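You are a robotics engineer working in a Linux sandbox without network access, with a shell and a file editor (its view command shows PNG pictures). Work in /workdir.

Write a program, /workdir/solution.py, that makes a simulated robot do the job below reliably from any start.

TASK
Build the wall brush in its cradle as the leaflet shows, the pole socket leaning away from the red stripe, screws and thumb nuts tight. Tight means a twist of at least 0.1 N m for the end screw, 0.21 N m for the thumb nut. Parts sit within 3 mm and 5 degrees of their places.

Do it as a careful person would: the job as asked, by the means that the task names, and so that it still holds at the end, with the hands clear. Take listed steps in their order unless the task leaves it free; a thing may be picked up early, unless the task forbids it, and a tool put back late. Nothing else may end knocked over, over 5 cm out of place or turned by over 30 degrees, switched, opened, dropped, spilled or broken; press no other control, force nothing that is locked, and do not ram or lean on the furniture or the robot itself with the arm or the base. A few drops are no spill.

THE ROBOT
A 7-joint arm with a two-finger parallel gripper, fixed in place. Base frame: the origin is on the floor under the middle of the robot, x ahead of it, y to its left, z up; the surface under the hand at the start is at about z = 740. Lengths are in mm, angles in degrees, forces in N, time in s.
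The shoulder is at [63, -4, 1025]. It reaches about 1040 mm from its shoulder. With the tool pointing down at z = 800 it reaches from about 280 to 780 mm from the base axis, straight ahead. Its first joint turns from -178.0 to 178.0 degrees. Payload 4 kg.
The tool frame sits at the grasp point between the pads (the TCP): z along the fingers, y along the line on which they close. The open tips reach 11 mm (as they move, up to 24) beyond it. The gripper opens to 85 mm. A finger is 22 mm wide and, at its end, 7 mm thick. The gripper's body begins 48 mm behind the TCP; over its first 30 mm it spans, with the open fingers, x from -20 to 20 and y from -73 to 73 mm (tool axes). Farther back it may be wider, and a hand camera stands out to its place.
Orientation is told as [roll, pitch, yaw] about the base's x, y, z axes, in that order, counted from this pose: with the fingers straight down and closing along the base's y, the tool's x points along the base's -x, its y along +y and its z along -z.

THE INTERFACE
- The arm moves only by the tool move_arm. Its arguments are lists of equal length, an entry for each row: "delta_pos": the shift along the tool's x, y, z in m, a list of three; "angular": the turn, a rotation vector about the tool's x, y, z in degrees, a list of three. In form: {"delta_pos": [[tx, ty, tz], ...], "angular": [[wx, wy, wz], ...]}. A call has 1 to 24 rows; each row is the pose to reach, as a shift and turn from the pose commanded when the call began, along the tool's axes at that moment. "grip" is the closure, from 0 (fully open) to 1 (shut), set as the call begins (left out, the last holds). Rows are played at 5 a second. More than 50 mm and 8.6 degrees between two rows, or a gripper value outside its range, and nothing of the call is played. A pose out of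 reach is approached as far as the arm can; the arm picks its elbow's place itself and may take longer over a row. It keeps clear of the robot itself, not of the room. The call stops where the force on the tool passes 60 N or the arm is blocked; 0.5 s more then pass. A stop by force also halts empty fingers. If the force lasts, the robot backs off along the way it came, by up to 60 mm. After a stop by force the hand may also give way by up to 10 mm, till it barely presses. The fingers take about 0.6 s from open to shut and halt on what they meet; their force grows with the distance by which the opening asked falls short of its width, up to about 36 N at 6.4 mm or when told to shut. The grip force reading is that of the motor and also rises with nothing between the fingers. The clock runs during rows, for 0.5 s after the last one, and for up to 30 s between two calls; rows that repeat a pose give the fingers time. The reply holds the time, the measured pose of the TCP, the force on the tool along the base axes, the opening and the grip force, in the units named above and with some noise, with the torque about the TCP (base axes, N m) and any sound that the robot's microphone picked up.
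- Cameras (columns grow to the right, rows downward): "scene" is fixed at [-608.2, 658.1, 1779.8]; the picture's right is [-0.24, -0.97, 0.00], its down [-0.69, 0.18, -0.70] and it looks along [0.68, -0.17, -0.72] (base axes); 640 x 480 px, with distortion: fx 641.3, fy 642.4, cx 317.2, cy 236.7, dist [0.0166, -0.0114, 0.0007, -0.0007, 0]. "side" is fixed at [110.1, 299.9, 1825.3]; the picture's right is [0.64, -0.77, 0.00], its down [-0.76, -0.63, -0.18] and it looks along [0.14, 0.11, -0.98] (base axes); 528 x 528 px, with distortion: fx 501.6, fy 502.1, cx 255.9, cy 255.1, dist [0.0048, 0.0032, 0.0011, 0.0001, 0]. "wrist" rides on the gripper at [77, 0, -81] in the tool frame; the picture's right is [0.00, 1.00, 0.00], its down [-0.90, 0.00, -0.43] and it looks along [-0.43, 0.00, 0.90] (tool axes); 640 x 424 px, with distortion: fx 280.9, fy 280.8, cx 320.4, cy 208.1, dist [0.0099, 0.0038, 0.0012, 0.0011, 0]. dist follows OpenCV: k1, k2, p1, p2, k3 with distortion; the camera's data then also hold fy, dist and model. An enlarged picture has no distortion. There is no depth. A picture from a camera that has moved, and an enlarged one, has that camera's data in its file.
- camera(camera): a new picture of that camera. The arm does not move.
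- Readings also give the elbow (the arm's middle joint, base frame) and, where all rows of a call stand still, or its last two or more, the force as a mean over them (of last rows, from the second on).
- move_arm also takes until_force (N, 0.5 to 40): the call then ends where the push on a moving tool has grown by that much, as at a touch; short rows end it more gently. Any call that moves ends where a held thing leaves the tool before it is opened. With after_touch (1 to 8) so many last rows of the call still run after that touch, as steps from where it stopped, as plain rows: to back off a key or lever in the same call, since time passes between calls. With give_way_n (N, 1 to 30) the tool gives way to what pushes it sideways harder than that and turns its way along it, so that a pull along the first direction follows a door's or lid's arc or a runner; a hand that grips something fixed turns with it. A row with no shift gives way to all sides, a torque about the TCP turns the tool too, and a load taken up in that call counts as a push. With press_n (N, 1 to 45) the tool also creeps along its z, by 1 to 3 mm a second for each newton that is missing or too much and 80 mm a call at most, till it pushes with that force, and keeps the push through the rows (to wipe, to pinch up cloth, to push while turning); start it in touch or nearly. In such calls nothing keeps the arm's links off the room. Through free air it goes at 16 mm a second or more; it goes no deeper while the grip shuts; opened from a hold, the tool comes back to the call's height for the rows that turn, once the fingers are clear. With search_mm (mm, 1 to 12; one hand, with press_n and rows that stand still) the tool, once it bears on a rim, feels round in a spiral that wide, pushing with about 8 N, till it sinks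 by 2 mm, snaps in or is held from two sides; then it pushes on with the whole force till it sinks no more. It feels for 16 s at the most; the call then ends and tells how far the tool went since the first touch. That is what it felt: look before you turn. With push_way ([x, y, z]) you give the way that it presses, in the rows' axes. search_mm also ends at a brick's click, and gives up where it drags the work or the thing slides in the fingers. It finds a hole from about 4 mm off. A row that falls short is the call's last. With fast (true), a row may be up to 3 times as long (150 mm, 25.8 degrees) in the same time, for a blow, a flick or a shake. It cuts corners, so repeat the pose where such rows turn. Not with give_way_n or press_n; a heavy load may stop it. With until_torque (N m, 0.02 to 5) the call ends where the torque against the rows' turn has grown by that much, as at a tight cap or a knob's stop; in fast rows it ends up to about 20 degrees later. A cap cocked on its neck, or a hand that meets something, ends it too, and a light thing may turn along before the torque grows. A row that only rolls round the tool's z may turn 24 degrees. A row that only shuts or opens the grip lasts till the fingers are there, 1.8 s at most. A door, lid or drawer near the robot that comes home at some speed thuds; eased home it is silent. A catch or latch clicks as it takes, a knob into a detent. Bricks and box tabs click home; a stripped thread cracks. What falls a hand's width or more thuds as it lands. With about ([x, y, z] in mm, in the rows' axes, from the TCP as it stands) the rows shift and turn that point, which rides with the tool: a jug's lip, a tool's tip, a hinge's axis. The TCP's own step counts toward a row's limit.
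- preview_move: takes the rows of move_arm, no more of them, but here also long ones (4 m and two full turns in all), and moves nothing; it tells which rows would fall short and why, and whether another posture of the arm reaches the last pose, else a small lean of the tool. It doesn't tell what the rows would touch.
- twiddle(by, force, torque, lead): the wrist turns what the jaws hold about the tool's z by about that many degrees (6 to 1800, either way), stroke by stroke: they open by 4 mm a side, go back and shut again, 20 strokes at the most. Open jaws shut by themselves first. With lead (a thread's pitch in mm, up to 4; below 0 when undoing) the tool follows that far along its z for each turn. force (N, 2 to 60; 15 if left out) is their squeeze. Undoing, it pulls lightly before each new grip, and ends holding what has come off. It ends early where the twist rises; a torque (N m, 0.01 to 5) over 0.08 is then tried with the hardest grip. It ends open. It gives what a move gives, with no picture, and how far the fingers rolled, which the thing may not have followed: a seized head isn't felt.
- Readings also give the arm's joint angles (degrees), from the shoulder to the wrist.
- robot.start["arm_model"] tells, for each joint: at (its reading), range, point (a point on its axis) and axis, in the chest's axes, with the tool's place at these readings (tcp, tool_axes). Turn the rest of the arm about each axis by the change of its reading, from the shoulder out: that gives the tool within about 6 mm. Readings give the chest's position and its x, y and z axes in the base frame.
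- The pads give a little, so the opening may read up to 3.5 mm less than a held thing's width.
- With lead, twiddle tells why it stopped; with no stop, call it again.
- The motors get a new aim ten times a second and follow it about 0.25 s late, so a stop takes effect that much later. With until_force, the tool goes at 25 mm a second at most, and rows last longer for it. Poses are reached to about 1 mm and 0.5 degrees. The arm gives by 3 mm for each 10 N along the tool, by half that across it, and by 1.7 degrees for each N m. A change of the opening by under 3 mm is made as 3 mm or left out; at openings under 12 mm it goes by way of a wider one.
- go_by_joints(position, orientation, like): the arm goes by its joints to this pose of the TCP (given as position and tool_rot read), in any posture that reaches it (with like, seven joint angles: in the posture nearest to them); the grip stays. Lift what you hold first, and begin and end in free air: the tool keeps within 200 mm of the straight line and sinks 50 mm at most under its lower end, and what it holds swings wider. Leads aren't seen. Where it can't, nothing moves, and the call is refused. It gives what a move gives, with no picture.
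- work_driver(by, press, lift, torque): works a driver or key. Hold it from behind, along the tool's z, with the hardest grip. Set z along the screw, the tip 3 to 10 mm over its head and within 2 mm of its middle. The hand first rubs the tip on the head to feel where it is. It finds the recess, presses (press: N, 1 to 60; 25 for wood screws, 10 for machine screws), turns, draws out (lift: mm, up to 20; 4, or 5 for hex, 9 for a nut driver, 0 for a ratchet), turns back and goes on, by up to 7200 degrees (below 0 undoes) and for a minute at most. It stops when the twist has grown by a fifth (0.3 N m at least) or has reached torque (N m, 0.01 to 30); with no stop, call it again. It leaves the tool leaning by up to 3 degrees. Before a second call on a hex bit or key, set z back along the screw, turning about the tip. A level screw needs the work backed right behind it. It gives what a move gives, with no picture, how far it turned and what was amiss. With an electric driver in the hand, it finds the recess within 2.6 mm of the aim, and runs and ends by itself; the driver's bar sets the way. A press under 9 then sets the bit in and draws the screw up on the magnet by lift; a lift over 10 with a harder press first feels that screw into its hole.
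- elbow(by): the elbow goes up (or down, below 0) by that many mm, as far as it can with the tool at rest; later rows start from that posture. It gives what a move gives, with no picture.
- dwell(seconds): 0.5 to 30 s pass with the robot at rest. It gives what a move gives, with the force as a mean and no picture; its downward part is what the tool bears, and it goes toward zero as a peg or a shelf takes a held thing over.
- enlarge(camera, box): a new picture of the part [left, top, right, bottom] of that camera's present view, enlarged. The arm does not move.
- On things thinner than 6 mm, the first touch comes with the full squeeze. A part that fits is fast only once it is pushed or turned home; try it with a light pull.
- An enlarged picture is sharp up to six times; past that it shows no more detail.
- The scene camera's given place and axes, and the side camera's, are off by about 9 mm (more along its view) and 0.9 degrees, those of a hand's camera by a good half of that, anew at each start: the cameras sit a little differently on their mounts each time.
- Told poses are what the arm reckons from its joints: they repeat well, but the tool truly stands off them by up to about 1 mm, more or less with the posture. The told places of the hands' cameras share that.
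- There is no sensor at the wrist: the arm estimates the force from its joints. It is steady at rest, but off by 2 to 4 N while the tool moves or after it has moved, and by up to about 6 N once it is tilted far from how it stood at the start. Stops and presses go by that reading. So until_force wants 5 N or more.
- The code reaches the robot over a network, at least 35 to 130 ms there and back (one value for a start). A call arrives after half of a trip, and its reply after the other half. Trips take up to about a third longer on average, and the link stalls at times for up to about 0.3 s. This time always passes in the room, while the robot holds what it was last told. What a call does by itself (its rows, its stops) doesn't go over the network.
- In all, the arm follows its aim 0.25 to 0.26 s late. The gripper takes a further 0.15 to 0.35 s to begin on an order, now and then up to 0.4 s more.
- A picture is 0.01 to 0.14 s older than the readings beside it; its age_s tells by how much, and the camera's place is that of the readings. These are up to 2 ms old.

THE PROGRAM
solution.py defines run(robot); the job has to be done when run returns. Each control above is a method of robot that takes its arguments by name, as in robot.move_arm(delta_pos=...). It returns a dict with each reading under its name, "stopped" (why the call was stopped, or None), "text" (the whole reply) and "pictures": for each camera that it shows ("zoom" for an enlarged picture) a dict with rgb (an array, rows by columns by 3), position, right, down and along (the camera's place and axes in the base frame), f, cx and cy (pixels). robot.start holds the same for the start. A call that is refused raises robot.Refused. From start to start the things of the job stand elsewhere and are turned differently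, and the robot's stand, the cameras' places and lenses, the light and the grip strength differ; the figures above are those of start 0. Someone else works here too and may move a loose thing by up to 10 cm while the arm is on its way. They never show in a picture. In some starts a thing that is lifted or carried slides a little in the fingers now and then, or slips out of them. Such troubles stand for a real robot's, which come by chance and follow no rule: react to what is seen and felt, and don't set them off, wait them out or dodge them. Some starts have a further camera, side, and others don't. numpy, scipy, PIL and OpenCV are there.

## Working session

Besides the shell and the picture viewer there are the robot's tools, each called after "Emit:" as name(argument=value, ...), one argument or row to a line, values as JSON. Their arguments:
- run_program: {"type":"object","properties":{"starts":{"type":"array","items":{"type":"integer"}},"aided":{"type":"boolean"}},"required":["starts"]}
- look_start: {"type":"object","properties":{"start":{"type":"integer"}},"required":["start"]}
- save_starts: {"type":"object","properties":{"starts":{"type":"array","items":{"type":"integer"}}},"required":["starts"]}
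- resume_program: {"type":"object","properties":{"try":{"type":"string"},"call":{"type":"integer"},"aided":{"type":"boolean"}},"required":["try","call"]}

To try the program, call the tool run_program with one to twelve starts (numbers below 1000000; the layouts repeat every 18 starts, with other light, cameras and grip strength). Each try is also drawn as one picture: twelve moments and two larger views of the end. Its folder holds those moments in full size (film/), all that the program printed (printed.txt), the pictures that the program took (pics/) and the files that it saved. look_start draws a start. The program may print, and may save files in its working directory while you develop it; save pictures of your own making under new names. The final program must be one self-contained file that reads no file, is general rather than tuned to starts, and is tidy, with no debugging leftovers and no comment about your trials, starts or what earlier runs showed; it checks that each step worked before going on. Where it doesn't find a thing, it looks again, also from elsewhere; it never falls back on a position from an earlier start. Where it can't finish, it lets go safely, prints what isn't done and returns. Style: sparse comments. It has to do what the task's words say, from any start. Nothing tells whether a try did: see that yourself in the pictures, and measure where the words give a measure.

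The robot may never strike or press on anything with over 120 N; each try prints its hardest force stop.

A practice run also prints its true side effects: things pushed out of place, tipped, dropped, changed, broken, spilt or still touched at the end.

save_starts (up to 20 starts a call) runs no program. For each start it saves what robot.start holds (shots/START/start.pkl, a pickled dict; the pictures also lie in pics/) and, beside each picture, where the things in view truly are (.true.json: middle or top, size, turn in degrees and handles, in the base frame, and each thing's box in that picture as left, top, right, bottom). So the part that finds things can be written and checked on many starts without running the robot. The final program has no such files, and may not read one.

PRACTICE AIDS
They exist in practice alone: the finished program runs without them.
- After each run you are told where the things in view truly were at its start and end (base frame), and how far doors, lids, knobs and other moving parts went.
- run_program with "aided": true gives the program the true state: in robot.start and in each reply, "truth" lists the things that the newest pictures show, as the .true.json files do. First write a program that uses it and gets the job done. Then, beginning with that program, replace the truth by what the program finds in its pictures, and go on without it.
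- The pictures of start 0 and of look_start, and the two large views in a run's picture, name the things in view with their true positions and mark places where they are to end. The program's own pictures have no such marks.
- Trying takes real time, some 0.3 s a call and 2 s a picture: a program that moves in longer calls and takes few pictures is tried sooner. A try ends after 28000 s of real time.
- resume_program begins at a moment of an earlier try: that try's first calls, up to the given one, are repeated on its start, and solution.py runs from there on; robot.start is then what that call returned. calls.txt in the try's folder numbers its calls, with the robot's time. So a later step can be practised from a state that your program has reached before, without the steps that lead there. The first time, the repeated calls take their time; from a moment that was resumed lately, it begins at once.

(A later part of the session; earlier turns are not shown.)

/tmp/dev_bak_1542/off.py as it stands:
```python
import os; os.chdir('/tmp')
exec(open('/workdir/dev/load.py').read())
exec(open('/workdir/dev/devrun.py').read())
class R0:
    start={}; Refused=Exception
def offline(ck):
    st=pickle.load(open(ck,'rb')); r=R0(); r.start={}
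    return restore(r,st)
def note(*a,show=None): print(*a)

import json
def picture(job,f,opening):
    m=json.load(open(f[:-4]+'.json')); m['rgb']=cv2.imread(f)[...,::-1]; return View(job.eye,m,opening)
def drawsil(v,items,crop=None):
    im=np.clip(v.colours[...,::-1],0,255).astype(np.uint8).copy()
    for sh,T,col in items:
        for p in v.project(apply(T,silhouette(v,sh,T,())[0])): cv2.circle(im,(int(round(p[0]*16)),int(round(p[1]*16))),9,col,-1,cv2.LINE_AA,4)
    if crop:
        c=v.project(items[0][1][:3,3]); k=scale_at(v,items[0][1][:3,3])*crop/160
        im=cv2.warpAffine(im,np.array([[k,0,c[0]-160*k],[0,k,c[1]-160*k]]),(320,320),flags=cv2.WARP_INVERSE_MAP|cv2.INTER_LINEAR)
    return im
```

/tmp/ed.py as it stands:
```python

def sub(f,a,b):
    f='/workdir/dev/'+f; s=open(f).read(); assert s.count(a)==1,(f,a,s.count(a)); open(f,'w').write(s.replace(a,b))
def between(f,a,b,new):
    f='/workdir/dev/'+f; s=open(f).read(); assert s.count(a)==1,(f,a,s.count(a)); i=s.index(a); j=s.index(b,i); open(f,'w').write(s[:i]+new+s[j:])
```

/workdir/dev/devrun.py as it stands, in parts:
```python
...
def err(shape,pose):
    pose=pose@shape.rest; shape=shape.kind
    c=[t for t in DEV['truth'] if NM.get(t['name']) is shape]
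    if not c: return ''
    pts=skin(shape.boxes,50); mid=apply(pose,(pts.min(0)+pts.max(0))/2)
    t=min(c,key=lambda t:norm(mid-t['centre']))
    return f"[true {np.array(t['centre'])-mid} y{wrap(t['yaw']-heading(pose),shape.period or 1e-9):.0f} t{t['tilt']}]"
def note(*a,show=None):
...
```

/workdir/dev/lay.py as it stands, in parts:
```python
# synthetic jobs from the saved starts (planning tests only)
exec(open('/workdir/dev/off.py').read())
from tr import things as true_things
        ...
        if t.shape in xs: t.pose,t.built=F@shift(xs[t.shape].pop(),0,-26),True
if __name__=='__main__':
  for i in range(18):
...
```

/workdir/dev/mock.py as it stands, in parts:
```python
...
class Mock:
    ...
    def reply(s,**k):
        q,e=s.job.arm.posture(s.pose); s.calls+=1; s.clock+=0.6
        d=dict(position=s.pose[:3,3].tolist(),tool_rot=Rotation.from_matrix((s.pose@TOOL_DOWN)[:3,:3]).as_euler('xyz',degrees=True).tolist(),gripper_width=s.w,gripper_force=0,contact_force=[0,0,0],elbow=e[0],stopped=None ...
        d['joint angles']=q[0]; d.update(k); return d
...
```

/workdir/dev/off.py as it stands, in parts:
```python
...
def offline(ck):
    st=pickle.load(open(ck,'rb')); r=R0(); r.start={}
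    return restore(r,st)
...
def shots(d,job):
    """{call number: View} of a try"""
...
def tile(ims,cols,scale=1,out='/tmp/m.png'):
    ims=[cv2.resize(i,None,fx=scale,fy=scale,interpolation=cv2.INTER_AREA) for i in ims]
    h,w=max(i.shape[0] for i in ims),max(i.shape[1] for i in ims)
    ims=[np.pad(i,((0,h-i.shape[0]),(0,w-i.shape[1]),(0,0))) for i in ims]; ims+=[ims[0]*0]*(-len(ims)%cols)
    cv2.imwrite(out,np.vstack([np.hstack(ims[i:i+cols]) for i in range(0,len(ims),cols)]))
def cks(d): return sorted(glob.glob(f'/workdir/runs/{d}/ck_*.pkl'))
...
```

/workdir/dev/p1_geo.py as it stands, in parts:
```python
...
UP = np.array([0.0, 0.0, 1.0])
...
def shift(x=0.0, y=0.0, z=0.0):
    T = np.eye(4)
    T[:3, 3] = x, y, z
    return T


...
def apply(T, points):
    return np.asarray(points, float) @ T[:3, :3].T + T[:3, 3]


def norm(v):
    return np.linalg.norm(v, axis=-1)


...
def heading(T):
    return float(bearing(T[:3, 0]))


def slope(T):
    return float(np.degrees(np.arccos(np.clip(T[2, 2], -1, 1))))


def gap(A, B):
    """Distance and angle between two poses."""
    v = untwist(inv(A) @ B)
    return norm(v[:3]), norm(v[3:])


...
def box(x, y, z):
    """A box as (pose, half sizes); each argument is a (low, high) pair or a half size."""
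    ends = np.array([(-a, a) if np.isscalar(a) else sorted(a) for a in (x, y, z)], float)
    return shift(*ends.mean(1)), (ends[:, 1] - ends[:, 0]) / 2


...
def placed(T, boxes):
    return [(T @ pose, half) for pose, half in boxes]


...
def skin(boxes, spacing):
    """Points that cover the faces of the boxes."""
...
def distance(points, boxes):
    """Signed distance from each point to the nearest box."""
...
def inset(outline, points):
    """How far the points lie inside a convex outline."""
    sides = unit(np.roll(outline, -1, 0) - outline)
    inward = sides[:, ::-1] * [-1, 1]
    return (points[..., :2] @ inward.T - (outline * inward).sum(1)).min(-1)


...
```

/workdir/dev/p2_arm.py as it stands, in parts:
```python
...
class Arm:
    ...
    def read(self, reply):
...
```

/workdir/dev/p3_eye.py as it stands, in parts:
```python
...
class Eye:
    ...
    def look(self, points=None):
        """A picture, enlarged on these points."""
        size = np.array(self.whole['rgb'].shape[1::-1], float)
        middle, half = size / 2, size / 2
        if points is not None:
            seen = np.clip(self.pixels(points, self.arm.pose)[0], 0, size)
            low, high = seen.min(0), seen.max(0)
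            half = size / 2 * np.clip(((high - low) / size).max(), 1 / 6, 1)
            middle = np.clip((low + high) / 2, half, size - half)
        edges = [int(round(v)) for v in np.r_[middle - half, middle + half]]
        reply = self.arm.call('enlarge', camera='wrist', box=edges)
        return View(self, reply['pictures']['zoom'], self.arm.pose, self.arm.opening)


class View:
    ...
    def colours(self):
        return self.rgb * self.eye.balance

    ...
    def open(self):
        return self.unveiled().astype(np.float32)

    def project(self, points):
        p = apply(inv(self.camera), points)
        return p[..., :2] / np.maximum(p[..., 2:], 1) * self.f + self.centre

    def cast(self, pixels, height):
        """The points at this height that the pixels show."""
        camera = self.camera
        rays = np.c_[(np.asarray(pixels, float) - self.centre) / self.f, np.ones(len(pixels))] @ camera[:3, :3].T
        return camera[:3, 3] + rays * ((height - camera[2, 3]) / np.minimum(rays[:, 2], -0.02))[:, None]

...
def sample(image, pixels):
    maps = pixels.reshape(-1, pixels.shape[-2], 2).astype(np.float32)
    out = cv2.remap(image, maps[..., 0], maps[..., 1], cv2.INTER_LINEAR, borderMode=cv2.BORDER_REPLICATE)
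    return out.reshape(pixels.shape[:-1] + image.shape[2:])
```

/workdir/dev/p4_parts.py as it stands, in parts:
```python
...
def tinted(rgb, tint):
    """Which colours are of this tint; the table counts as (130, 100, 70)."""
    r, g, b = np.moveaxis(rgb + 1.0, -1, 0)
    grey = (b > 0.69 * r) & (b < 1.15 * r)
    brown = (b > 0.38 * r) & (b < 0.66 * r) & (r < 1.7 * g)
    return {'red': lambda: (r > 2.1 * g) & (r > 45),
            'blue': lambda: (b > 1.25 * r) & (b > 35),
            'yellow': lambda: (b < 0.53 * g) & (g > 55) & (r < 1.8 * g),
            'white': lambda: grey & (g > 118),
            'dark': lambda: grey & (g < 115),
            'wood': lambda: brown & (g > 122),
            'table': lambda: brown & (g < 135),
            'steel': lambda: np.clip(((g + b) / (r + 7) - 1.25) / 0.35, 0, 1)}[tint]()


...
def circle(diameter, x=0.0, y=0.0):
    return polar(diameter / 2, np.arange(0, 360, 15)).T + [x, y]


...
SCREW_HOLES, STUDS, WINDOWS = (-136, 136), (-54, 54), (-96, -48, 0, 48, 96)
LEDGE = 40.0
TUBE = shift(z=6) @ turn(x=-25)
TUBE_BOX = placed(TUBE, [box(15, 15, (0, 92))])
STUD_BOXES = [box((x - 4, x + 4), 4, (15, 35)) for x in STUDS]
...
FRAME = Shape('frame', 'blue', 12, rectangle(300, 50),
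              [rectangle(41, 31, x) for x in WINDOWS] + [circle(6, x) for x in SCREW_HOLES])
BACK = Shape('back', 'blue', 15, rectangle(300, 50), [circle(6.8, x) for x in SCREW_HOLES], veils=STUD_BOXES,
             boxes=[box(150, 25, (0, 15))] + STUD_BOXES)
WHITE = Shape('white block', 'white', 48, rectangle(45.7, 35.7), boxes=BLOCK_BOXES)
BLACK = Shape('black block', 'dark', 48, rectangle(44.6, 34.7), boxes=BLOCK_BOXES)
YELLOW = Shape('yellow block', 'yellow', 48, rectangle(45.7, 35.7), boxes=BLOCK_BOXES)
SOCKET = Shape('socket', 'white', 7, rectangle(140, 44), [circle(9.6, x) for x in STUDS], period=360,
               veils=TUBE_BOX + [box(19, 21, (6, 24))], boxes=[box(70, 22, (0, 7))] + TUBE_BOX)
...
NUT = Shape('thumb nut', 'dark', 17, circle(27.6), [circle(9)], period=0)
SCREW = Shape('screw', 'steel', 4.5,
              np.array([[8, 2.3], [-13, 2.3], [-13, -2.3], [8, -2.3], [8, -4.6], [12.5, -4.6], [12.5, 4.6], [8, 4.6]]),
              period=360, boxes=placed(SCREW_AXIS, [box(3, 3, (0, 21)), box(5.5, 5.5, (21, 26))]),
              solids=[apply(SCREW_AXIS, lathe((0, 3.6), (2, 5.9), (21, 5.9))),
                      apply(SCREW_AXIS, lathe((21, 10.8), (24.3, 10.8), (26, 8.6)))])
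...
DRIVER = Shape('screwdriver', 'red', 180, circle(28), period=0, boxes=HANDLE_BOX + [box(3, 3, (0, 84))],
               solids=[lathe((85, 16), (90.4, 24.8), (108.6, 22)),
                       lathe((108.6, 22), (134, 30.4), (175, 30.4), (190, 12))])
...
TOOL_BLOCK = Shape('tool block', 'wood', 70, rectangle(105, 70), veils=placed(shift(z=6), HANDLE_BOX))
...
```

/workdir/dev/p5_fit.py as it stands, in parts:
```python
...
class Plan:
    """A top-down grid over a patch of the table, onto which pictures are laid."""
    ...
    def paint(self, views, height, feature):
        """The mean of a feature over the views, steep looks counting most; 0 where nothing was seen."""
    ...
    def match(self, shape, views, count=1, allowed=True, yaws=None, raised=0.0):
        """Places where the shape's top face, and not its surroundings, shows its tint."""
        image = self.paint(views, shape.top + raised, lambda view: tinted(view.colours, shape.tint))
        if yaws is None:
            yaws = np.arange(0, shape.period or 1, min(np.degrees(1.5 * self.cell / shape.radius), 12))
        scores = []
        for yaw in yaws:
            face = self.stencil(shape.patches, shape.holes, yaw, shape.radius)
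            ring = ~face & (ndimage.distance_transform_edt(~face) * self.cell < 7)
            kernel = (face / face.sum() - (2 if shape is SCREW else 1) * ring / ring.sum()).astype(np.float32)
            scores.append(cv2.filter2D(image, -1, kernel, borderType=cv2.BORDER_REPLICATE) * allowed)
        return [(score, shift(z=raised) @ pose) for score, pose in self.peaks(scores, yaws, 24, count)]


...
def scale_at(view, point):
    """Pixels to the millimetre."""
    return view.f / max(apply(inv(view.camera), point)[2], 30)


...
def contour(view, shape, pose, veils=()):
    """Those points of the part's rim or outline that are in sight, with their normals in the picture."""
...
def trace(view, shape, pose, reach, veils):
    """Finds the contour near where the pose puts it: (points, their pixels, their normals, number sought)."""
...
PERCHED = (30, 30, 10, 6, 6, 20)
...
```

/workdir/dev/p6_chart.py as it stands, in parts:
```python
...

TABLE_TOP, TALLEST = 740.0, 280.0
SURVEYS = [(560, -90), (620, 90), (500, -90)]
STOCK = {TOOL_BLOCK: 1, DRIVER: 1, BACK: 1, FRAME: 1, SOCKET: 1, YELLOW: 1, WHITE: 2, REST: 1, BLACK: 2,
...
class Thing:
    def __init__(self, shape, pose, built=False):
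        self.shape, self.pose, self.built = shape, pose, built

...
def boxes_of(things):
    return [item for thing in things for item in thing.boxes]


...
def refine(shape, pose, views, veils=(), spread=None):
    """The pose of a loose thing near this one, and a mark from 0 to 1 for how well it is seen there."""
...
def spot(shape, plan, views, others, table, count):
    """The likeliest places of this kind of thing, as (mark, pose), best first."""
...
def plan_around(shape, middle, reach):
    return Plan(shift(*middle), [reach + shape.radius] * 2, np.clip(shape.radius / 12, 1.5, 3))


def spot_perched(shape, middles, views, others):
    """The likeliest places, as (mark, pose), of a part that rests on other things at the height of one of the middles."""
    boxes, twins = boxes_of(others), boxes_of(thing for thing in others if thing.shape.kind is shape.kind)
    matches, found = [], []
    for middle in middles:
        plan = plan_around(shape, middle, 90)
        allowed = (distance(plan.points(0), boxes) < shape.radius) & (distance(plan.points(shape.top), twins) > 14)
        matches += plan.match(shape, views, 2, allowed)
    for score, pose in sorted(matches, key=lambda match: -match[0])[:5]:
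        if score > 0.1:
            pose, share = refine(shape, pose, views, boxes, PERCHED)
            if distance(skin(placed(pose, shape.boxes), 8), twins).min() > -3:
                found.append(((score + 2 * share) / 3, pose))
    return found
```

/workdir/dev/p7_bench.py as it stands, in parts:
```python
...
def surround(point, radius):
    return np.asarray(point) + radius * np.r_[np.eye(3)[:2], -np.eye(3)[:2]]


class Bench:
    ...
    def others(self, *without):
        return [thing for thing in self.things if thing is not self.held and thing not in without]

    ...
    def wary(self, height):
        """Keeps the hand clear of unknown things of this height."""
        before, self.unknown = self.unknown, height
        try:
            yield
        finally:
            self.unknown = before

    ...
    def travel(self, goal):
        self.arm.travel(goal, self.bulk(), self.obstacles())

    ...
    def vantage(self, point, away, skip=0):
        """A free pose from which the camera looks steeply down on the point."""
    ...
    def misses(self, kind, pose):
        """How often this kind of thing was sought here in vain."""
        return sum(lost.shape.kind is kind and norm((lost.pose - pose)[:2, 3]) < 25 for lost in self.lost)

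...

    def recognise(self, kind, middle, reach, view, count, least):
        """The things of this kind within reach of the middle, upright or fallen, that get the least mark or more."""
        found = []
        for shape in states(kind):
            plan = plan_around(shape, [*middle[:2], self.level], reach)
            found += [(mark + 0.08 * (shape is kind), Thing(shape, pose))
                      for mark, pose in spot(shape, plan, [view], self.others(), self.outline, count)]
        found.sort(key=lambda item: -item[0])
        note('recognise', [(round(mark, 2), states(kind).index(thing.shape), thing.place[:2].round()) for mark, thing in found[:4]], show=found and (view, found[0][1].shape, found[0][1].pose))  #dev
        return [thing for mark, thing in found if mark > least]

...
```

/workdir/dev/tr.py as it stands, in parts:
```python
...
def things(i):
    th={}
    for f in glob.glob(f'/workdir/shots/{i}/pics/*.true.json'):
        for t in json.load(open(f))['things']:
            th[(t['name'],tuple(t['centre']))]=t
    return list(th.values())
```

```bash
cd /workdir; cp -r dev /tmp/dev_bak_033; cat > /tmp/e1.py <<'E'
exec(open('/tmp/ed.py').read())
sub('p4_parts.py',"""'dark': lambda: grey & (g < 115),""","""'dark': lambda: (grey & (g < 115)) | ((r < 48) & (b < 1.15 * r)),""")
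sub('p4_parts.py',"""            'table': lambda: brown & (g < 135),
""","""            'table': lambda: brown & (g < 135),
            'not blue': lambda: np.clip(3.5 - 2 * b / r, 0, 1),
""")
sub('p5_fit.py',"""        image = self.paint(views, shape.top + raised, lambda view: tinted(view.colours, shape.tint))
""","""        tint = 'not blue' if shape is SCREW and self.middle[2, 3] > TABLE_TOP + LEDGE else shape.tint
        image = self.paint(views, shape.top + raised, lambda view: tinted(view.colours, tint))
""")
sub('p6_chart.py',"TABLE_TOP, TALLEST = 740.0, 280.0\n","TALLEST = 280.0\n")
sub('p4_parts.py',"LEDGE = 40.0\n","TABLE_TOP, LEDGE = 740.0, 40.0\n")
between('p6_chart.py','def spot_perched(','XXXX','') if 0 else None
s=open('/workdir/dev/p6_chart.py').read()
s=s[:s.index('def spot_perched(')]+'''def shown(shape, pose, view, veils):
    """The share of the part's contour that is in sight, with the part's tint just inside it."""
    points, normals = contour(view, shape, pose, veils)
    if len(points) < 4:
        return 0.0
    inside = sample(view.colours, view.project(apply(pose, points)) - 2 * scale_at(view, pose[:3, 3]) * normals)
    tint = tinted(inside, shape.tint) | tinted(inside / 0.8, shape.tint)
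    return tint.sum() / len(contour(view, shape, pose)[0])


def rests(shape, pose, others, level):
    """Whether a part at this pose would lie on something without sinking into it."""
    cloud, table = skin(placed(pose, shape.boxes), 8), [box(3000, 3000, (0, level))]
    firm = [thing for thing in others if thing.shape is not FRAME and shape not in (FRAME, BACK)]
    return distance(cloud, boxes_of(firm) + table).min() > -7 and distance(cloud, boxes_of(others) + table).min() < 5


def spot_perched(shape, middle, reach, views, others):
    """The likeliest places, as (mark, pose), of a part that lies on other things or leans on them."""
    boxes, twins = boxes_of(others), boxes_of(thing for thing in others if thing.shape.kind is shape.kind)
    matches, found = [], []
    for height in range(2, 88, 12):
        plan = plan_around(shape, middle + UP * height, reach)
        near = distance(plan.points(0), boxes) < shape.radius + 15
        matches += plan.match(shape, views, 2, near & (distance(plan.points(shape.top), twins) > 14))
    for score, pose in sorted(matches, key=lambda match: -match[0])[:5]:
        if score > 0.1:
            pose, share = refine(shape, pose, views, boxes, PERCHED)
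            sure = min(shown(shape, pose, view, boxes) for view in views)
            if rests(shape, pose, others, middle[2]):
                found.append(((score + 2 * share) / 3 * min(sure / 0.8, 1), pose))
    return found


def spot_on_back(back, views, others):
    """The likeliest places, as (mark, pose), of a screw that lies on the back."""
    plan = Plan(back.pose @ shift(z=BACK.top), (165, 40), 1.5)
    points = plan.points(4)
    allowed = (np.abs(plan.xs) < 147) & (np.abs(plan.ys) < 22)[:, None] & (distance(points, boxes_of(others)) > 3.9)
    allowed &= distance(points, placed(back.pose, STUD_BOXES)) > 9
    found = [refine(SCREW, pose, views) for _, pose in plan.match(SCREW, views, 2, allowed)]
    return [(mark, pose) for pose, mark in found]
'''
open('/workdir/dev/p6_chart.py','w').write(s)
s=open('/workdir/dev/p7_bench.py').read()
s=s[:s.index('    def recognise(')]+'''    def ranked(self, kind, spotter):
        """What the spotter finds of this kind, upright or fallen, as (mark, thing), best first."""
        found = [(mark + 0.08 * (shape is kind) - 0.1 * self.misses(kind, pose), Thing(shape, pose))
                 for shape in states(kind) for mark, pose in spotter(shape)]
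        found.sort(key=lambda item: -item[0])
        note('ranked', spotter.__qualname__.split('.')[1], [(round(mark, 2), states(kind).index(thing.shape), thing.place.round(), round(slope(thing.pose))) for mark, thing in found[:3]], found and err(found[0][1].shape, found[0][1].pose), show=found and (self.eye.last, found[0][1].shape, found[0][1].pose))  #dev
        return found

    def on_table(self, kind, middle, reach, views, count):
        return self.ranked(kind, lambda shape: spot(shape, plan_around(shape, middle, reach), views, self.others(),
                                                    self.outline, count))

    def on_things(self, kind, middle, reach, views):
        return self.ranked(kind, lambda shape: spot_perched(shape, middle, reach, views, self.others()))

    def look_down(self, point, away, radius, unknown, skip=0, aside=0.0):
        """A picture from above, the hand keeping clear of unknown things of this height."""
        with self.wary(unknown):
            self.travel(self.vantage(point + aside * self.cradle.pose[:3, :2].sum(1), away, skip))
        return self.eye.look(surround(point, radius))

    def inspect(self, kind, middle, reach):
        """Looks closely for a part within reach of the middle, from two sides where it may rest on something."""
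        size = reach + kind.radius + 25 * (kind is DRIVER)
        beside = [thing for thing in self.others() if distance(middle + UP * 20, thing.boxes) < size + 10]
        if kind is SCREW and reach > 50:
            back = next((thing for thing in beside if thing.shape is BACK), None)
            views = back and [self.look_down(middle + UP * 65, 220, size, 100)]
            found = back and self.ranked(kind, lambda shape: spot_on_back(back, views, self.others()) * (shape is kind))
        elif beside and kind not in (SCREW, DRIVER, TOOL_BLOCK):
            point = middle + UP * reach / 2
            views = [self.look_down(point, 200 + 0.6 * size, size + 12, 70, aside=aside) for aside in (-42, 42)]
            found = self.on_table(kind, middle, reach, views, 2) + self.on_things(kind, middle, reach, views)
        else:
            view = self.look_down(middle, 160 + 1.3 * size, size + 12, 100 if kind is TOOL_BLOCK else 50)
            found = self.on_table(kind, middle, reach, [view], 1)
        mark, thing = max(found or [(0, None)], key=lambda item: item[0])
        return thing if mark > (0.5 if kind is SCREW else 0.6) else None

    def seek(self, kind, middle, skip):
        """Looks over the table round the middle, then closely at the likeliest places."""
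        away, unknown = {DRIVER: (440, 200), TOOL_BLOCK: (440, 100)}.get(kind, (340, 100))
        view, tried = self.look_down(middle, away, 140 + kind.radius, unknown, skip), []
        for mark, thing in self.on_table(kind, middle, 145, [view], 4):
            if mark > 0.85 and not kind.fallen:
                return thing
            place = np.r_[thing.place[:2], self.level]
            if mark > (0.28 if kind is SCREW else 0.45) and len(tried) < 2 and all(norm(place - old) > 25 for old in tried):
                tried.append(place)
                if found := self.inspect(kind, place, 25):
                    return found
        return None

    def search(self, thing):
        """Looks round the place from which a thing has gone; it is forgotten if it is not there."""
        kind, middle, gone = thing.shape.kind, np.r_[thing.place[:2], self.level], Thing(thing.shape, thing.pose)
        self.things.remove(thing)
        try:
            found = self.seek(kind, middle, 0) or self.inspect(kind, middle, 90) or self.seek(kind, middle, 9)
        finally:
            self.lost.append(gone)
        if found:
            thing.found_again = found.shape is thing.shape and gap(found.pose, thing.pose)[0] < 3
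            thing.shape, thing.pose = found.shape, found.pose
            self.things.append(thing)
'''
open('/workdir/dev/p7_bench.py','w').write(s)
sub('p6_chart.py',"self.shape, self.pose, self.built = shape, pose, built","self.shape, self.pose, self.built, self.found_again = shape, pose, built, False")
sub('p3_eye.py',"""        return View(self, reply['pictures']['zoom'], self.arm.pose, self.arm.opening)
""","""        self.last = View(self, reply['pictures']['zoom'], self.arm.pose, self.arm.opening)  #dev
        return View(self, reply['pictures']['zoom'], self.arm.pose, self.arm.opening)
""")
E
python3 /tmp/e1.py; sed -n 1,30p dev/load.py; for d in runs/03[23]_*; do echo -n "$(basename $d): "; grep -E "^[0-9]+ perched" $d/notes.txt | cut -d' ' -f1 | tr '\n' ' '; echo; done
```

```text
import sys,pickle,glob,time,re,os; sys.path.insert(0,'/workdir/dev')
for f in sorted(glob.glob('/workdir/dev/p[1-9]*_*.py')): exec(compile(open(f).read(),f,'exec'))
from mont import mont
np.set_printoptions(suppress=True,precision=2,linewidth=200)
class Rb: pass
def load(d):
    L=pickle.load(open(d+'/log.pkl','rb')); r=Rb(); r.start=L['start']; a=Arm(r); e=Eye(a)
    V=[View(e,l['pic'],camera_pose(l['pic'])@inv(e.told_mount),l['w']) for l in L['log']]
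    th={}
    for v,l in zip(V,L['log']):
        v.tag=l['tag']; v.truth=l.get('truth'); v.l=l
        for t in (l.get('truth') or []):
            th.setdefault((t['name'],tuple(t['centre'])),t)
    return a,e,V,list(th.values()),L
def draw(v,items,gamma=1):
    im=np.clip(255*(v.rgb[...,::-1]/255)**gamma,0,255).astype(np.uint8).copy()
    for sh,T in items:
        for p in v.project(apply(T,sh.rim)):
            if abs(p).max()<5000: cv2.circle(im,(int(round(p[0]*16)),int(round(p[1]*16))),8,(0,255,0),-1,cv2.LINE_AA,4)
    return im
032_start56: 
032_start58: 
032_start59: 
032_start62: 
032_start63: 
032_start64: 
032_start65: 
032_start67: 
032_start68: 
032_start70: 
032_start71: 
032_start72: 
033_start73: 55 347 405 
033_start74: 406 456 470 483 
033_start75: 57 256 301 312 326 364 463 481 523 548 564 599 622 634 648 
033_start76: 76 365 
033_start77: 218 244 257 
033_start78: 121 133 165 173 180 193 204 211 221 230 257 270 277 
033_start79: 
033_start80: 94 157 166 173 180 187 197 285 
033_start81: 245 254 261 272 290 
033_start84: 48 68 
033_start87: 76 
033_start89: 327 
```

```bash
cd /workdir; cat > /tmp/t11.py <<'E'
import glob,sys
exec(open('/workdir/dev/off.py').read())
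def err(*a): return ''
def note(*a,show=None): pass
def views(d,job,n,count):
    S=shots(d,job); off=sum('go_by_joints was refused' in l and int(l.split()[0])<n for l in open(f'/workdir/runs/{d}/notes.txt'))
    ks=[k for k in S.files if k<=n-off][-count:]
    if not off: return [S[k] for k in ks]
    S.files={k+off:f for k,f in S.files.items()}; return [S[k+off] for k in ks]
def setup(d,n,kind):
    ck=[c for c in cks(d) if int(c.split('_')[-2])<=n][-1]; job=offline(ck); job.held=None
    job.things=[t for t in job.things if t.built or t.shape.kind is not kind]; return job
CASES=[('73',55,FRAME),('75',57,FRAME),('84',48,FRAME),('84',68,FRAME),('76',76,WHITE),('87',76,WHITE),('80',94,WHITE),('76',365,NUT),('74',406,NUT),('74',456,NUT),
 ('77',218,BLACK),('77',244,BLACK),('78',165,BLACK),('78',173,BLACK),('78',193,BLACK),('78',204,BLACK),('80',157,BLACK),('80',166,BLACK),('80',173,BLACK),('80',180,BLACK),('80',187,BLACK),('78',121,WHITE)]
if __name__=='__main__':
  for d,n,kind in CASES[int(sys.argv[1])::2]:
    d='033_start'+d; job=setup(d,n,kind); V=views(d,job,n,2)
    mid=np.mean([v.cast([np.array(v.rgb.shape[1::-1])/2],job.level+50)[0] for v in V],0); mid[2]=job.level
    t=time.time(); a=job.on_table(kind,mid,90,V,2); b=job.on_things(kind,mid,90,V)
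    line=[l for l in open(f'/workdir/runs/{d}/notes.txt') if l.startswith(f'{n} perched')][0]
    p=np.array(re.findall(r'[-\d.]+',re.search(r'array\((.*?)\)',line)[1]),float); tr=np.array(re.search(r'true \[(.*?)\]',line)[1].split(),float)
    f=lambda L:[(round(m,2),states(kind).index(x.shape),x.place.round().astype(int).tolist(),round(slope(x.pose))) for m,x in L[:2]]
    print(d[-2:],n,kind.name,'T',(p+tr)[:2].round(),line.split()[-1][:4],'| tab',f(a)[:1],'| on',f(b),round(time.time()-t),flush=True)
E
(OMP_NUM_THREADS=1 python3 /tmp/t11.py 0 > /tmp/o0 2>&1 & OMP_NUM_THREADS=1 python3 /tmp/t11.py 1 > /tmp/o1 2>&1; wait); cat /tmp/o0 /tmp/o1 | sort
```

```text
                                                                                                                                                                                                                                                            ^^^^^^^^^^^^^
                                                                                                                                                                                                                                                            ^^^^^^^^^^^^^
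                                                ^^^^^^^^^^^^^^^^^^^^^
                                                ^^^^^^^^^^^^^^^^^^^^^
                                                self.outline, count))
                                                self.outline, count))
                     ~~~~~~~~~~~~^^^^^^^^^^^^^^^^^
                     ~~~~~~~~~~~~^^^^^^^^^^^^^^^^^
           ~~~~~~~~~~~^^^^^^^^^^^^^^^^^^^^^^^^^^^^^^^^^^^^^^^^^^^^^^^^^^^^^^^^^^^^^^^^^^^^^^^^^^^^^^^^^^^^^^^^^
           ~~~~~~~~~~~^^^^^^^^^^^^^^^^^^^^^^^^^^^^^^^^^^^^^^^^^^^^^^^^^^^^^^^^^^^^^^^^^^^^^^^^^^^^^^^^^^^^^^^^^
    note('ranked', spotter.__qualname__.split('.')[1], [(round(mark, 2), states(kind).index(thing.shape), thing.place.round(), round(slope(thing.pose))) for mark, thing in found[:3]], found and err(found[0][1].shape, found[0][1].pose), show=found and (self.eye.last, found[0][1].shape, found[0][1].pose))  #dev
    note('ranked', spotter.__qualname__.split('.')[1], [(round(mark, 2), states(kind).index(thing.shape), thing.place.round(), round(slope(thing.pose))) for mark, thing in found[:3]], found and err(found[0][1].shape, found[0][1].pose), show=found and (self.eye.last, found[0][1].shape, found[0][1].pose))  #dev
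    return self.ranked(kind, lambda shape: spot(shape, plan_around(shape, middle, reach), views, self.others(),
    return self.ranked(kind, lambda shape: spot(shape, plan_around(shape, middle, reach), views, self.others(),
    t=time.time(); a=job.on_table(kind,mid,90,V,2); b=job.on_things(kind,mid,90,V)
    t=time.time(); a=job.on_table(kind,mid,90,V,2); b=job.on_things(kind,mid,90,V)
  File "/tmp/t11.py", line 19, in <module>
  File "/tmp/t11.py", line 19, in <module>
  File "/workdir/dev/p7_bench.py", line 195, in ranked
  File "/workdir/dev/p7_bench.py", line 195, in ranked
  File "/workdir/dev/p7_bench.py", line 199, in on_table
  File "/workdir/dev/p7_bench.py", line 199, in on_table
AttributeError: 'Eye' object has no attribute 'last'
AttributeError: 'Eye' object has no attribute 'last'
Traceback (most recent call last):
Traceback (most recent call last):
```

```bash
cd /workdir; echo "Eye.last=None" >> dev/off.py; (OMP_NUM_THREADS=1 python3 /tmp/t11.py 0 > /tmp/o0 2>&1 & OMP_NUM_THREADS=1 python3 /tmp/t11.py 1 > /tmp/o1 2>&1; wait); cat /tmp/o0 /tmp/o1 | sort | cut -c1-220
```

```text
73 55 frame T [369. 384.] t10] | tab [(0.86, 0, [367, 385, 766], 10)] | on [(0.93, 0, [367, 385, 766], 10), (0.93, 0, [367, 385, 766], 10)] 9
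74 406 thumb nut T [646. 541.] t90] | tab [(0.31, 1, [496, 454, 740], 0)] | on [(np.float64(0.33), 1, [446, 476, 747], 10), (np.float64(0.32), 1, [453, 465, 755], 6)] 12
74 456 thumb nut T [647. 541.] t90] | tab [(0.55, 1, [646, 542, 740], 1)] | on [(0.47, 2, [652, 547, 751], 38), (0.44, 2, [653, 547, 753], 39)] 9
75 57 frame T [466. 387.] t0] | tab [(0.89, 0, [466, 387, 789], 0)] | on [(0.97, 0, [466, 387, 789], 0), (0.96, 0, [466, 387, 789], 0)] 8
76 365 thumb nut T [403. 397.] t41] | tab [(0.52, 0, [398, 392, 740], 0)] | on [(0.83, 0, [404, 397, 746], 41), (0.76, 0, [403, 397, 746], 39)] 8
76 76 white block T [398. 502.] t0] | tab [(0.18, 1, [362, 531, 740], 2)] | on [(1.04, 0, [399, 501, 792], 1), (1.03, 0, [399, 501, 792], 1)] 19
77 218 black block T [281. 548.] t81] | tab [(0.56, 0, [277, 552, 740], 0)] | on [(np.float64(0.47), 0, [300, 545, 743], 27), (np.float64(0.39), 2, [274, 550, 739], 8)] 17
77 244 black block T [279. 553.] t81] | tab [(0.55, 0, [276, 554, 740], 0)] | on [(np.float64(0.5), 0, [308, 547, 749], 39), (0.4, 2, [275, 575, 740], 17)] 18
78 121 white block T [279. 440.] t81] | tab [(0.36, 1, [172, 285, 740], 1)] | on [(0.65, 0, [183, 297, 740], 11), (0.56, 3, [170, 292, 742], 0)] 20
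78 165 black block T [272. 441.] t0] | tab [(0.39, 1, [239, 405, 740], 1)] | on [(np.float64(0.49), 3, [317, 470, 760], 4), (np.float64(0.43), 3, [362, 426, 755], 5)] 16
78 173 black block T [274. 443.] t0] | tab [(0.38, 1, [292, 358, 740], 0)] | on [(np.float64(0.57), 0, [325, 460, 803], 22), (np.float64(0.54), 1, [347, 469, 777], 4)] 14
78 193 black block T [272. 440.] t0] | tab [(0.34, 0, [240, 398, 740], 0)] | on [(np.float64(0.52), 1, [375, 448, 768], 4), (0.5, 1, [346, 477, 761], 6)] 16
78 204 black block T [271. 440.] t0] | tab [(0.38, 1, [267, 443, 740], 0)] | on [(np.float64(0.5), 1, [443, 378, 779], 3), (np.float64(0.48), 1, [343, 479, 762], 5)] 11
80 157 black block T [283. 445.] t90] | tab [(0.53, 0, [242, 407, 740], 0)] | on [(np.float64(0.59), 0, [327, 463, 780], 13), (np.float64(0.57), 0, [327, 463, 780], 14)] 18
80 166 black block T [284. 444.] t90] | tab [(0.39, 0, [272, 447, 740], 0)] | on [(np.float64(0.51), 1, [346, 474, 774], 2), (np.float64(0.48), 1, [394, 424, 793], 3)] 20
80 173 black block T [285. 447.] t90] | tab [(0.33, 1, [433, 339, 740], 0)] | on [(np.float64(0.58), 0, [381, 432, 780], 9), (np.float64(0.56), 0, [381, 432, 780], 9)] 16
80 180 black block T [279. 449.] t90] | tab [(0.33, 0, [270, 447, 740], 0)] | on [(np.float64(0.44), 1, [358, 466, 770], 5), (np.float64(0.42), 2, [409, 413, 760], 4)] 19
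80 187 black block T [282. 444.] t90] | tab [(0.23, 2, [420, 309, 740], 1)] | on [(np.float64(0.52), 0, [382, 434, 782], 11), (np.float64(0.49), 1, [376, 438, 794], 2)] 25
80 94 white block T [340. 590.] t48] | tab [(0.41, 0, [337, 585, 740], 0)] | on [(0.86, 1, [339, 589, 753], 32), (0.84, 1, [339, 589, 753], 32)] 22
84 48 frame T [362. 242.] t0] | tab [(0.88, 0, [363, 242, 751], 0)] | on [(0.97, 0, [363, 242, 751], 0), (0.94, 0, [363, 242, 751], 0)] 9
84 68 frame T [402. 339.] t10] | tab [(0.88, 0, [402, 339, 764], 10)] | on [(0.94, 0, [402, 339, 764], 10), (0.94, 0, [402, 339, 764], 10)] 8
87 76 white block T [389. 510.] t0] | tab [] | on [(1.04, 0, [389, 508, 792], 0), (1.02, 0, [389, 508, 792], 0)] 18
```

```bash
cd /workdir; cat > /tmp/e2.py <<'E'
exec(open('/tmp/ed.py').read())
sub('p6_chart.py',"def spot_perched(shape, middle, reach, views, others):","def spot_perched(shape, middle, reach, views, others, table):")
sub('p6_chart.py',"""        near = distance(plan.points(0), boxes) < shape.radius + 15
""","""        near = (distance(plan.points(0), boxes) < shape.radius + 15) & (inset(table, plan.points(0)) > 0)
""")
sub('p6_chart.py',"found.append(((score + 2 * share) / 3 * min(sure / 0.8, 1), pose))","found.append(((score + 2 * share) / 3 * min(sure / 0.8, 1) - 0.1, pose))")
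sub('p7_bench.py',"spot_perched(shape, middle, reach, views, self.others()))","spot_perched(shape, middle, reach, views, self.others(), self.outline))")
sub('p7_bench.py',"0.1 * self.misses(kind, pose), Thing","0.08 * max(self.misses(kind, pose) - 1, 0), Thing")
sub('p7_bench.py',"(0.5 if kind is SCREW else 0.6)","(0.45 if kind is SCREW else 0.53)")
E
python3 /tmp/e2.py; cat > /tmp/t12.py <<'E'
exec(open('/tmp/t11.py').read().split("if __name__")[0])
K={s.name:s for s in (WHITE,BLACK,YELLOW,NUT,SCREW,SOCKET,BACK,FRAME)}
rows=[]
for d in sorted(os.listdir('/workdir/runs')):
    if not d.startswith(('032','033')): continue
    L=open(f'/workdir/runs/{d}/notes.txt').read().split('\n'); seen=[]
    for i,l in enumerate(L):
        if ' recognise [(' in l and ' recognise ' in L[i-1]:
            nxt=next((x for x in L[i+1:i+4] if ' plan ' in x),''); kind=next((k for n,k in K.items() if n in nxt and n!='back' and n!='frame'),None)
            xy=np.array(re.findall(r'[-\d.]+',re.search(r'array\((.*?)\)',l)[1]),float)
            if kind and all(norm(xy-o)>15 for o in seen) and (kind is not SCREW or d<'033'): seen.append(xy); rows.append((d,int(L[i-1].split()[0]),int(l.split()[0]),kind,xy,re.sub(r'array|\s+','',l.split('recognise')[1])[:22]))
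for d,n0,n,kind,xy,old in rows[int(sys.argv[1])::2]:
    job=setup(d,n,kind); V=views(d,job,n,1); V0=views(d,job,n0,1); mid=np.r_[xy,job.level]
    f=lambda L:[(round(float(m),2),states(kind).index(x.shape),x.place.round().astype(int).tolist(),round(slope(x.pose))) for m,x in L[:2]]
    print(d[2:3]+d[-2:],n,kind.name,old,'far',[x[:2] for x in f(job.on_table(kind,mid,40,V0,1))],'near',f(job.on_table(kind,mid,25,V,1)),'on',f(job.on_things(kind,mid,25,V+V0))[:1] if kind is not SCREW else '',flush=True)
E
(OMP_NUM_THREADS=1 python3 /tmp/t12.py 0 > /tmp/o0 2>&1 & OMP_NUM_THREADS=1 python3 /tmp/t12.py 1 > /tmp/o1 2>&1; wait); cat /tmp/o0 /tmp/o1 | sort | tr -d ' ' | cut -c1-220
```

```text
25683whiteblock[(0.39,2,([204.,324.])far[(0.63,0),(0.57,3)]near[(0.36,0,[198,351,740],0),(0.32,2,[194,354,740],1)]on[]
25686whiteblock[(0.49,0,([580.,596.])far[]near[(0.5,0,[559,618,740],0),(0.23,2,[571,616,740],0)]on[(-0.02,0,[556,618,742],0)]
259172blackblock[(0.99,0,([304.,522.])far[(0.92,0),(0.67,1)]near[(0.95,0,[304,522,740],0),(0.84,3,[298,521,740],0)]on[(0.83,0,[309,522,739],6)]
25986blackblock[(1.01,0,([577.,644.])far[(0.88,0),(0.73,3)]near[(0.96,0,[577,644,740],0),(0.7,3,[581,645,740],0)]on[(0.73,0,[579,645,740],2)]
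264173whiteblock[(0.79,1,([222.,704.])far[(0.81,1),(0.73,0)]near[(0.79,1,[222,704,740],1),(0.59,2,[225,707,740],0)]on[]
26884blackblock[(1.01,0,([180.,412.])far[(0.91,0),(0.77,3)]near[(1.0,0,[180,412,740],0),(0.79,3,[180,415,740],0)]on[]
270119yellowblock[(1.02,0,([133.,481.])far[(1.01,0),(0.7,1)]near[(1.02,0,[133,481,740],0),(0.88,3,[131,481,740],0)]on[(0.79,0,[134,481,739],1)]
271127yellowblock[(1.02,0,([518.,573.])far[(1.05,0),(0.79,3)]near[(1.02,0,[518,573,740],0),(0.69,1,[517,575,740],1)]on[(0.31,2,[509,587,753],28)]
271662thumbnut[(0.64,1,([404.,111.])far[(0.83,1),(0.41,2)]near[(0.79,1,[404,111,740],1),(0.48,2,[401,109,740],1)]on[(0.67,1,[404,110,742],3)]
272118yellowblock[(1.03,0,([137.,611.])far[(0.89,0),(0.65,2)]near[(1.02,0,[137,611,740],0),(0.87,3,[135,604,740],0)]on[(0.86,0,[137,611,740],1)]
272222screw[(0.62,1,([330.,346.])far[(0.43,1),(0.31,0)]near[(0.63,1,[330,346,740],0),(-0.13,0,[331,356,740],0)]on
373112blackblock[(1.01,0,([303.,680.])far[(0.86,0),(0.82,3)]near[(1.02,0,[303,680,740],0),(0.7,3,[297,676,740],0)]on[(0.7,0,[307,681,741],6)]
374355socket[(0.75,1,([563.,454.])far[(0.75,1),(0.66,2)]near[(0.75,1,[563,454,740],1),(0.71,2,[560,448,740],12)]on[(0.7,1,[562,455,743],4)]
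374369socket[(0.96,0,([235.,526.])far[(0.96,0),(0.4,2)]near[(0.96,0,[235,526,740],0),(0.38,2,[265,519,740],5)]on[(0.79,0,[235,526,741],0)]
374461thumbnut[(0.68,1,([646.,542.])far[(0.69,1),(0.48,0)]near[(0.64,1,[646,542,740],0),(0.44,2,[650,544,740],1)]on[(0.35,1,[658,545,757],30)]
376116blackblock[(1.02,0,([316.,677.])far[(0.93,0),(0.87,3)]near[(1.01,0,[316,677,740],0),(0.72,3,[318,679,740],0)]on[]
377152whiteblock[(1.02,0,([253.,568.])far[(1.03,0),(0.77,3)]near[(1.02,0,[253,568,740],0),(0.89,3,[252,565,740],0)]on[(0.48,2,[261,577,760],58)]
377206blackblock[(0.65,2,([278.,554.])far[(0.58,2),(0.57,0)]near[(0.65,2,[278,554,740],1),(0.55,1,[277,557,740],0)]on[(0.47,2,[281,554,735],1)]
37769whiteblock[(0.68,1,([321.,586.])far[(0.56,0),(0.55,1)]near[(0.68,1,[321,586,740],0),(0.53,2,[327,580,740],1)]on[(0.5,1,[326,582,745],11)]
378109whiteblock[(0.64,3,([129.,340.])far[(0.65,0),(0.62,3)]near[(0.65,3,[129,340,740],0),(0.37,0,[134,348,740],0)]on[(0.09,0,[134,355,735],1)]
378117whiteblock[(0.35,2,([280.,192.])far[(0.6,1),(0.43,2)]near[(0.4,3,[274,195,740],0),(0.35,2,[280,192,740],0)]on[]
378129whiteblock[(0.51,1,([276.,433.])far[(0.63,0),(0.42,2)]near[(0.51,1,[276,433,740],0),(0.47,2,[270,430,740],6)]on[(0.79,2,[279,438,787],0)]
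378217blackblock[(0.2,2,([297.,568.]))far[(0.32,1),(0.3,2)]near[(0.2,2,[302,573,740],0),(0.06,1,[238,557,740],0)]on[(0.23,0,[265,513,795],63)]
378283blackblock[(0.59,2,([236.,479.])far[(0.49,1),(0.4,3)]near[(0.5,2,[236,479,740],0),(0.42,3,[224,480,740],1)]on[(0.14,1,[252,462,781],40)]
37876whiteblock[(0.61,0,([291.,428.])far[(0.6,1),(0.56,2)]near[(0.6,3,[288,424,740],0),(0.6,0,[291,428,740],0)]on[(0.73,2,[283,434,788],5)]
379362socket[(0.94,0,([818.,221.])far[(0.98,0),(0.35,2)]near[(0.94,0,[818,221,740],0),(0.37,2,[845,204,740],0)]on[(0.23,1,[781,246,768],49)]
379377socket[(0.6,0,([607.,278.]))far[(0.59,0),(0.48,2)]near[(0.6,0,[607,278,740],0),(0.46,1,[637,296,740],0)]on[(0.82,0,[607,275,751],29)]
380281blackblock[(0.38,2,([237.,339.])far[(0.24,0),(0.19,1)]near[(0.56,0,[249,356,740],0),(0.41,1,[237,341,740],2)]on[(0.39,0,[251,358,743],2)]
380293blackblock[(0.64,0,([278.,442.])far[(0.59,1),(0.53,0)]near[(0.64,0,[278,442,740],0),(0.51,1,[276,443,740],1)]on[(0.52,1,[281,447,748],11)]
38083whiteblock[(0.51,1,([325.,576.])far[(0.61,1),(0.55,0)]near[(0.58,0,[341,584,740],0),(0.52,1,[321,573,740],0)]on[(0.79,1,[340,589,754],32)]
38085whiteblock[(0.6,0,([340.,583.]))far[(0.46,1),(0.44,0)]near[(0.6,0,[340,583,740],0),(0.43,1,[316,579,740],0)]on[(0.79,1,[339,589,753],32)]
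38166whiteblock[(1.02,0,([195.,557.])far[(0.97,0),(0.74,2)]near[(1.01,0,[195,557,740],0),(0.88,3,[195,555,740],0)]on[(0.84,0,[193,557,740],2)]
384121blackblock[(1.0,0,([152.,445.]))far[(1.01,0),(0.77,3)]near[(1.01,0,[152,445,740],0),(0.73,3,[149,444,740],0)]on[]
387123blackblock[(0.68,1,([431.,551.])far[(0.68,1),(0.67,0)]near[(0.53,0,[430,553,740],0),(0.5,3,[433,556,740],0)]on[(0.36,2,[428,556,742],10)]
387193blackblock[(0.58,0,([98.,570.]))far[(0.56,2),(0.56,0)]near[(0.59,0,[98,570,740],0),(0.54,1,[102,568,740],0)]on[]
389371socket[(0.78,1,([541.,204.])far[(0.73,1),(0.67,2)]near[(0.79,1,[541,204,740],4),(0.71,2,[541,204,740],2)]on[(0.67,1,[542,204,742],6)]
389435thumbnut[(0.83,2,([359.,299.])far[(0.77,2),(0.69,0)]near[(0.87,2,[359,299,740],0),(0.65,0,[358,299,740],0)]on[(0.44,1,[355,307,739],32)]
```

```bash
cd /workdir; cat > /tmp/t13.py <<'E'
exec(open('/tmp/t11.py').read().split("if __name__")[0])
ims=[]
for d,n,xy in (('033_start87',123,(431,551)),('033_start87',193,(100,567)),('033_start77',206,(278,554)),('033_start80',293,(278,442))):
    job=setup(d,n,BLACK); V=views(d,job,n,1); v=V[0]; mid=np.r_[xy,job.level]; best=None
    for k,sh in enumerate(states(BLACK)):
        plan=plan_around(sh,mid,25); sc,p=plan.match(sh,V,1)[0]; p,share=refine(sh,p,V); print(d,n,k,round(sc,2),round(share,2),round(shown(sh,p,v,[]),2),p[:2,3].round(),round(heading(p)))
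        if k in(1,2) and (not best or share>best[0]): best=share,sh,p
    _,sh,p=best; im=np.clip(v.colours[...,::-1]*1.5,0,255).astype(np.uint8).copy(); im2=im.copy(); im2[tinted(v.colours,'dark')]=(255,0,0)
    for q in v.project(apply(p,contour(v,sh,p)[0])): cv2.circle(im,tuple(q.round().astype(int).tolist()),1,(0,0,255),-1)
    for q in trace(v,sh,p,1,())[1]: cv2.circle(im,tuple(q.round().astype(int).tolist()),1,(0,255,0),-1)
    ims+=[im[60:360,170:470],im2[60:360,170:470]]
tile(ims,4,1.2)
E
python3 /tmp/t13.py
```

```text
033_start87 123 0 0.71 0.2 0.74 [430. 553.] 31
033_start87 123 1 0.72 0.26 0.95 [430. 554.] 39
033_start87 123 2 0.61 0.27 0.69 [400. 524.] -138
033_start87 123 3 0.71 0.28 0.96 [433. 556.] -122
033_start87 193 0 0.59 0.47 0.57 [101. 575.] 150
033_start87 193 1 0.6 0.31 0.72 [110. 575.] -44
033_start87 193 2 0.56 0.34 0.99 [103. 572.] 59
033_start87 193 3 0.62 0.29 0.64 [105. 569.] 136
033_start77 206 0 0.62 0.14 0.44 [274. 557.] 24
033_start77 206 1 0.56 0.54 0.68 [277. 557.] 130
033_start77 206 2 0.66 0.63 0.98 [278. 554.] 130
033_start77 206 3 0.68 0.16 0.62 [281. 553.] 30
033_start80 293 0 0.59 0.53 0.93 [278. 442.] -179
033_start80 293 1 0.58 0.44 0.99 [276. 443.] -89
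033_start80 293 2 0.61 0.19 1.0 [318. 468.] 124
033_start80 293 3 0.6 0.15 0.92 [271. 447.] 173
```

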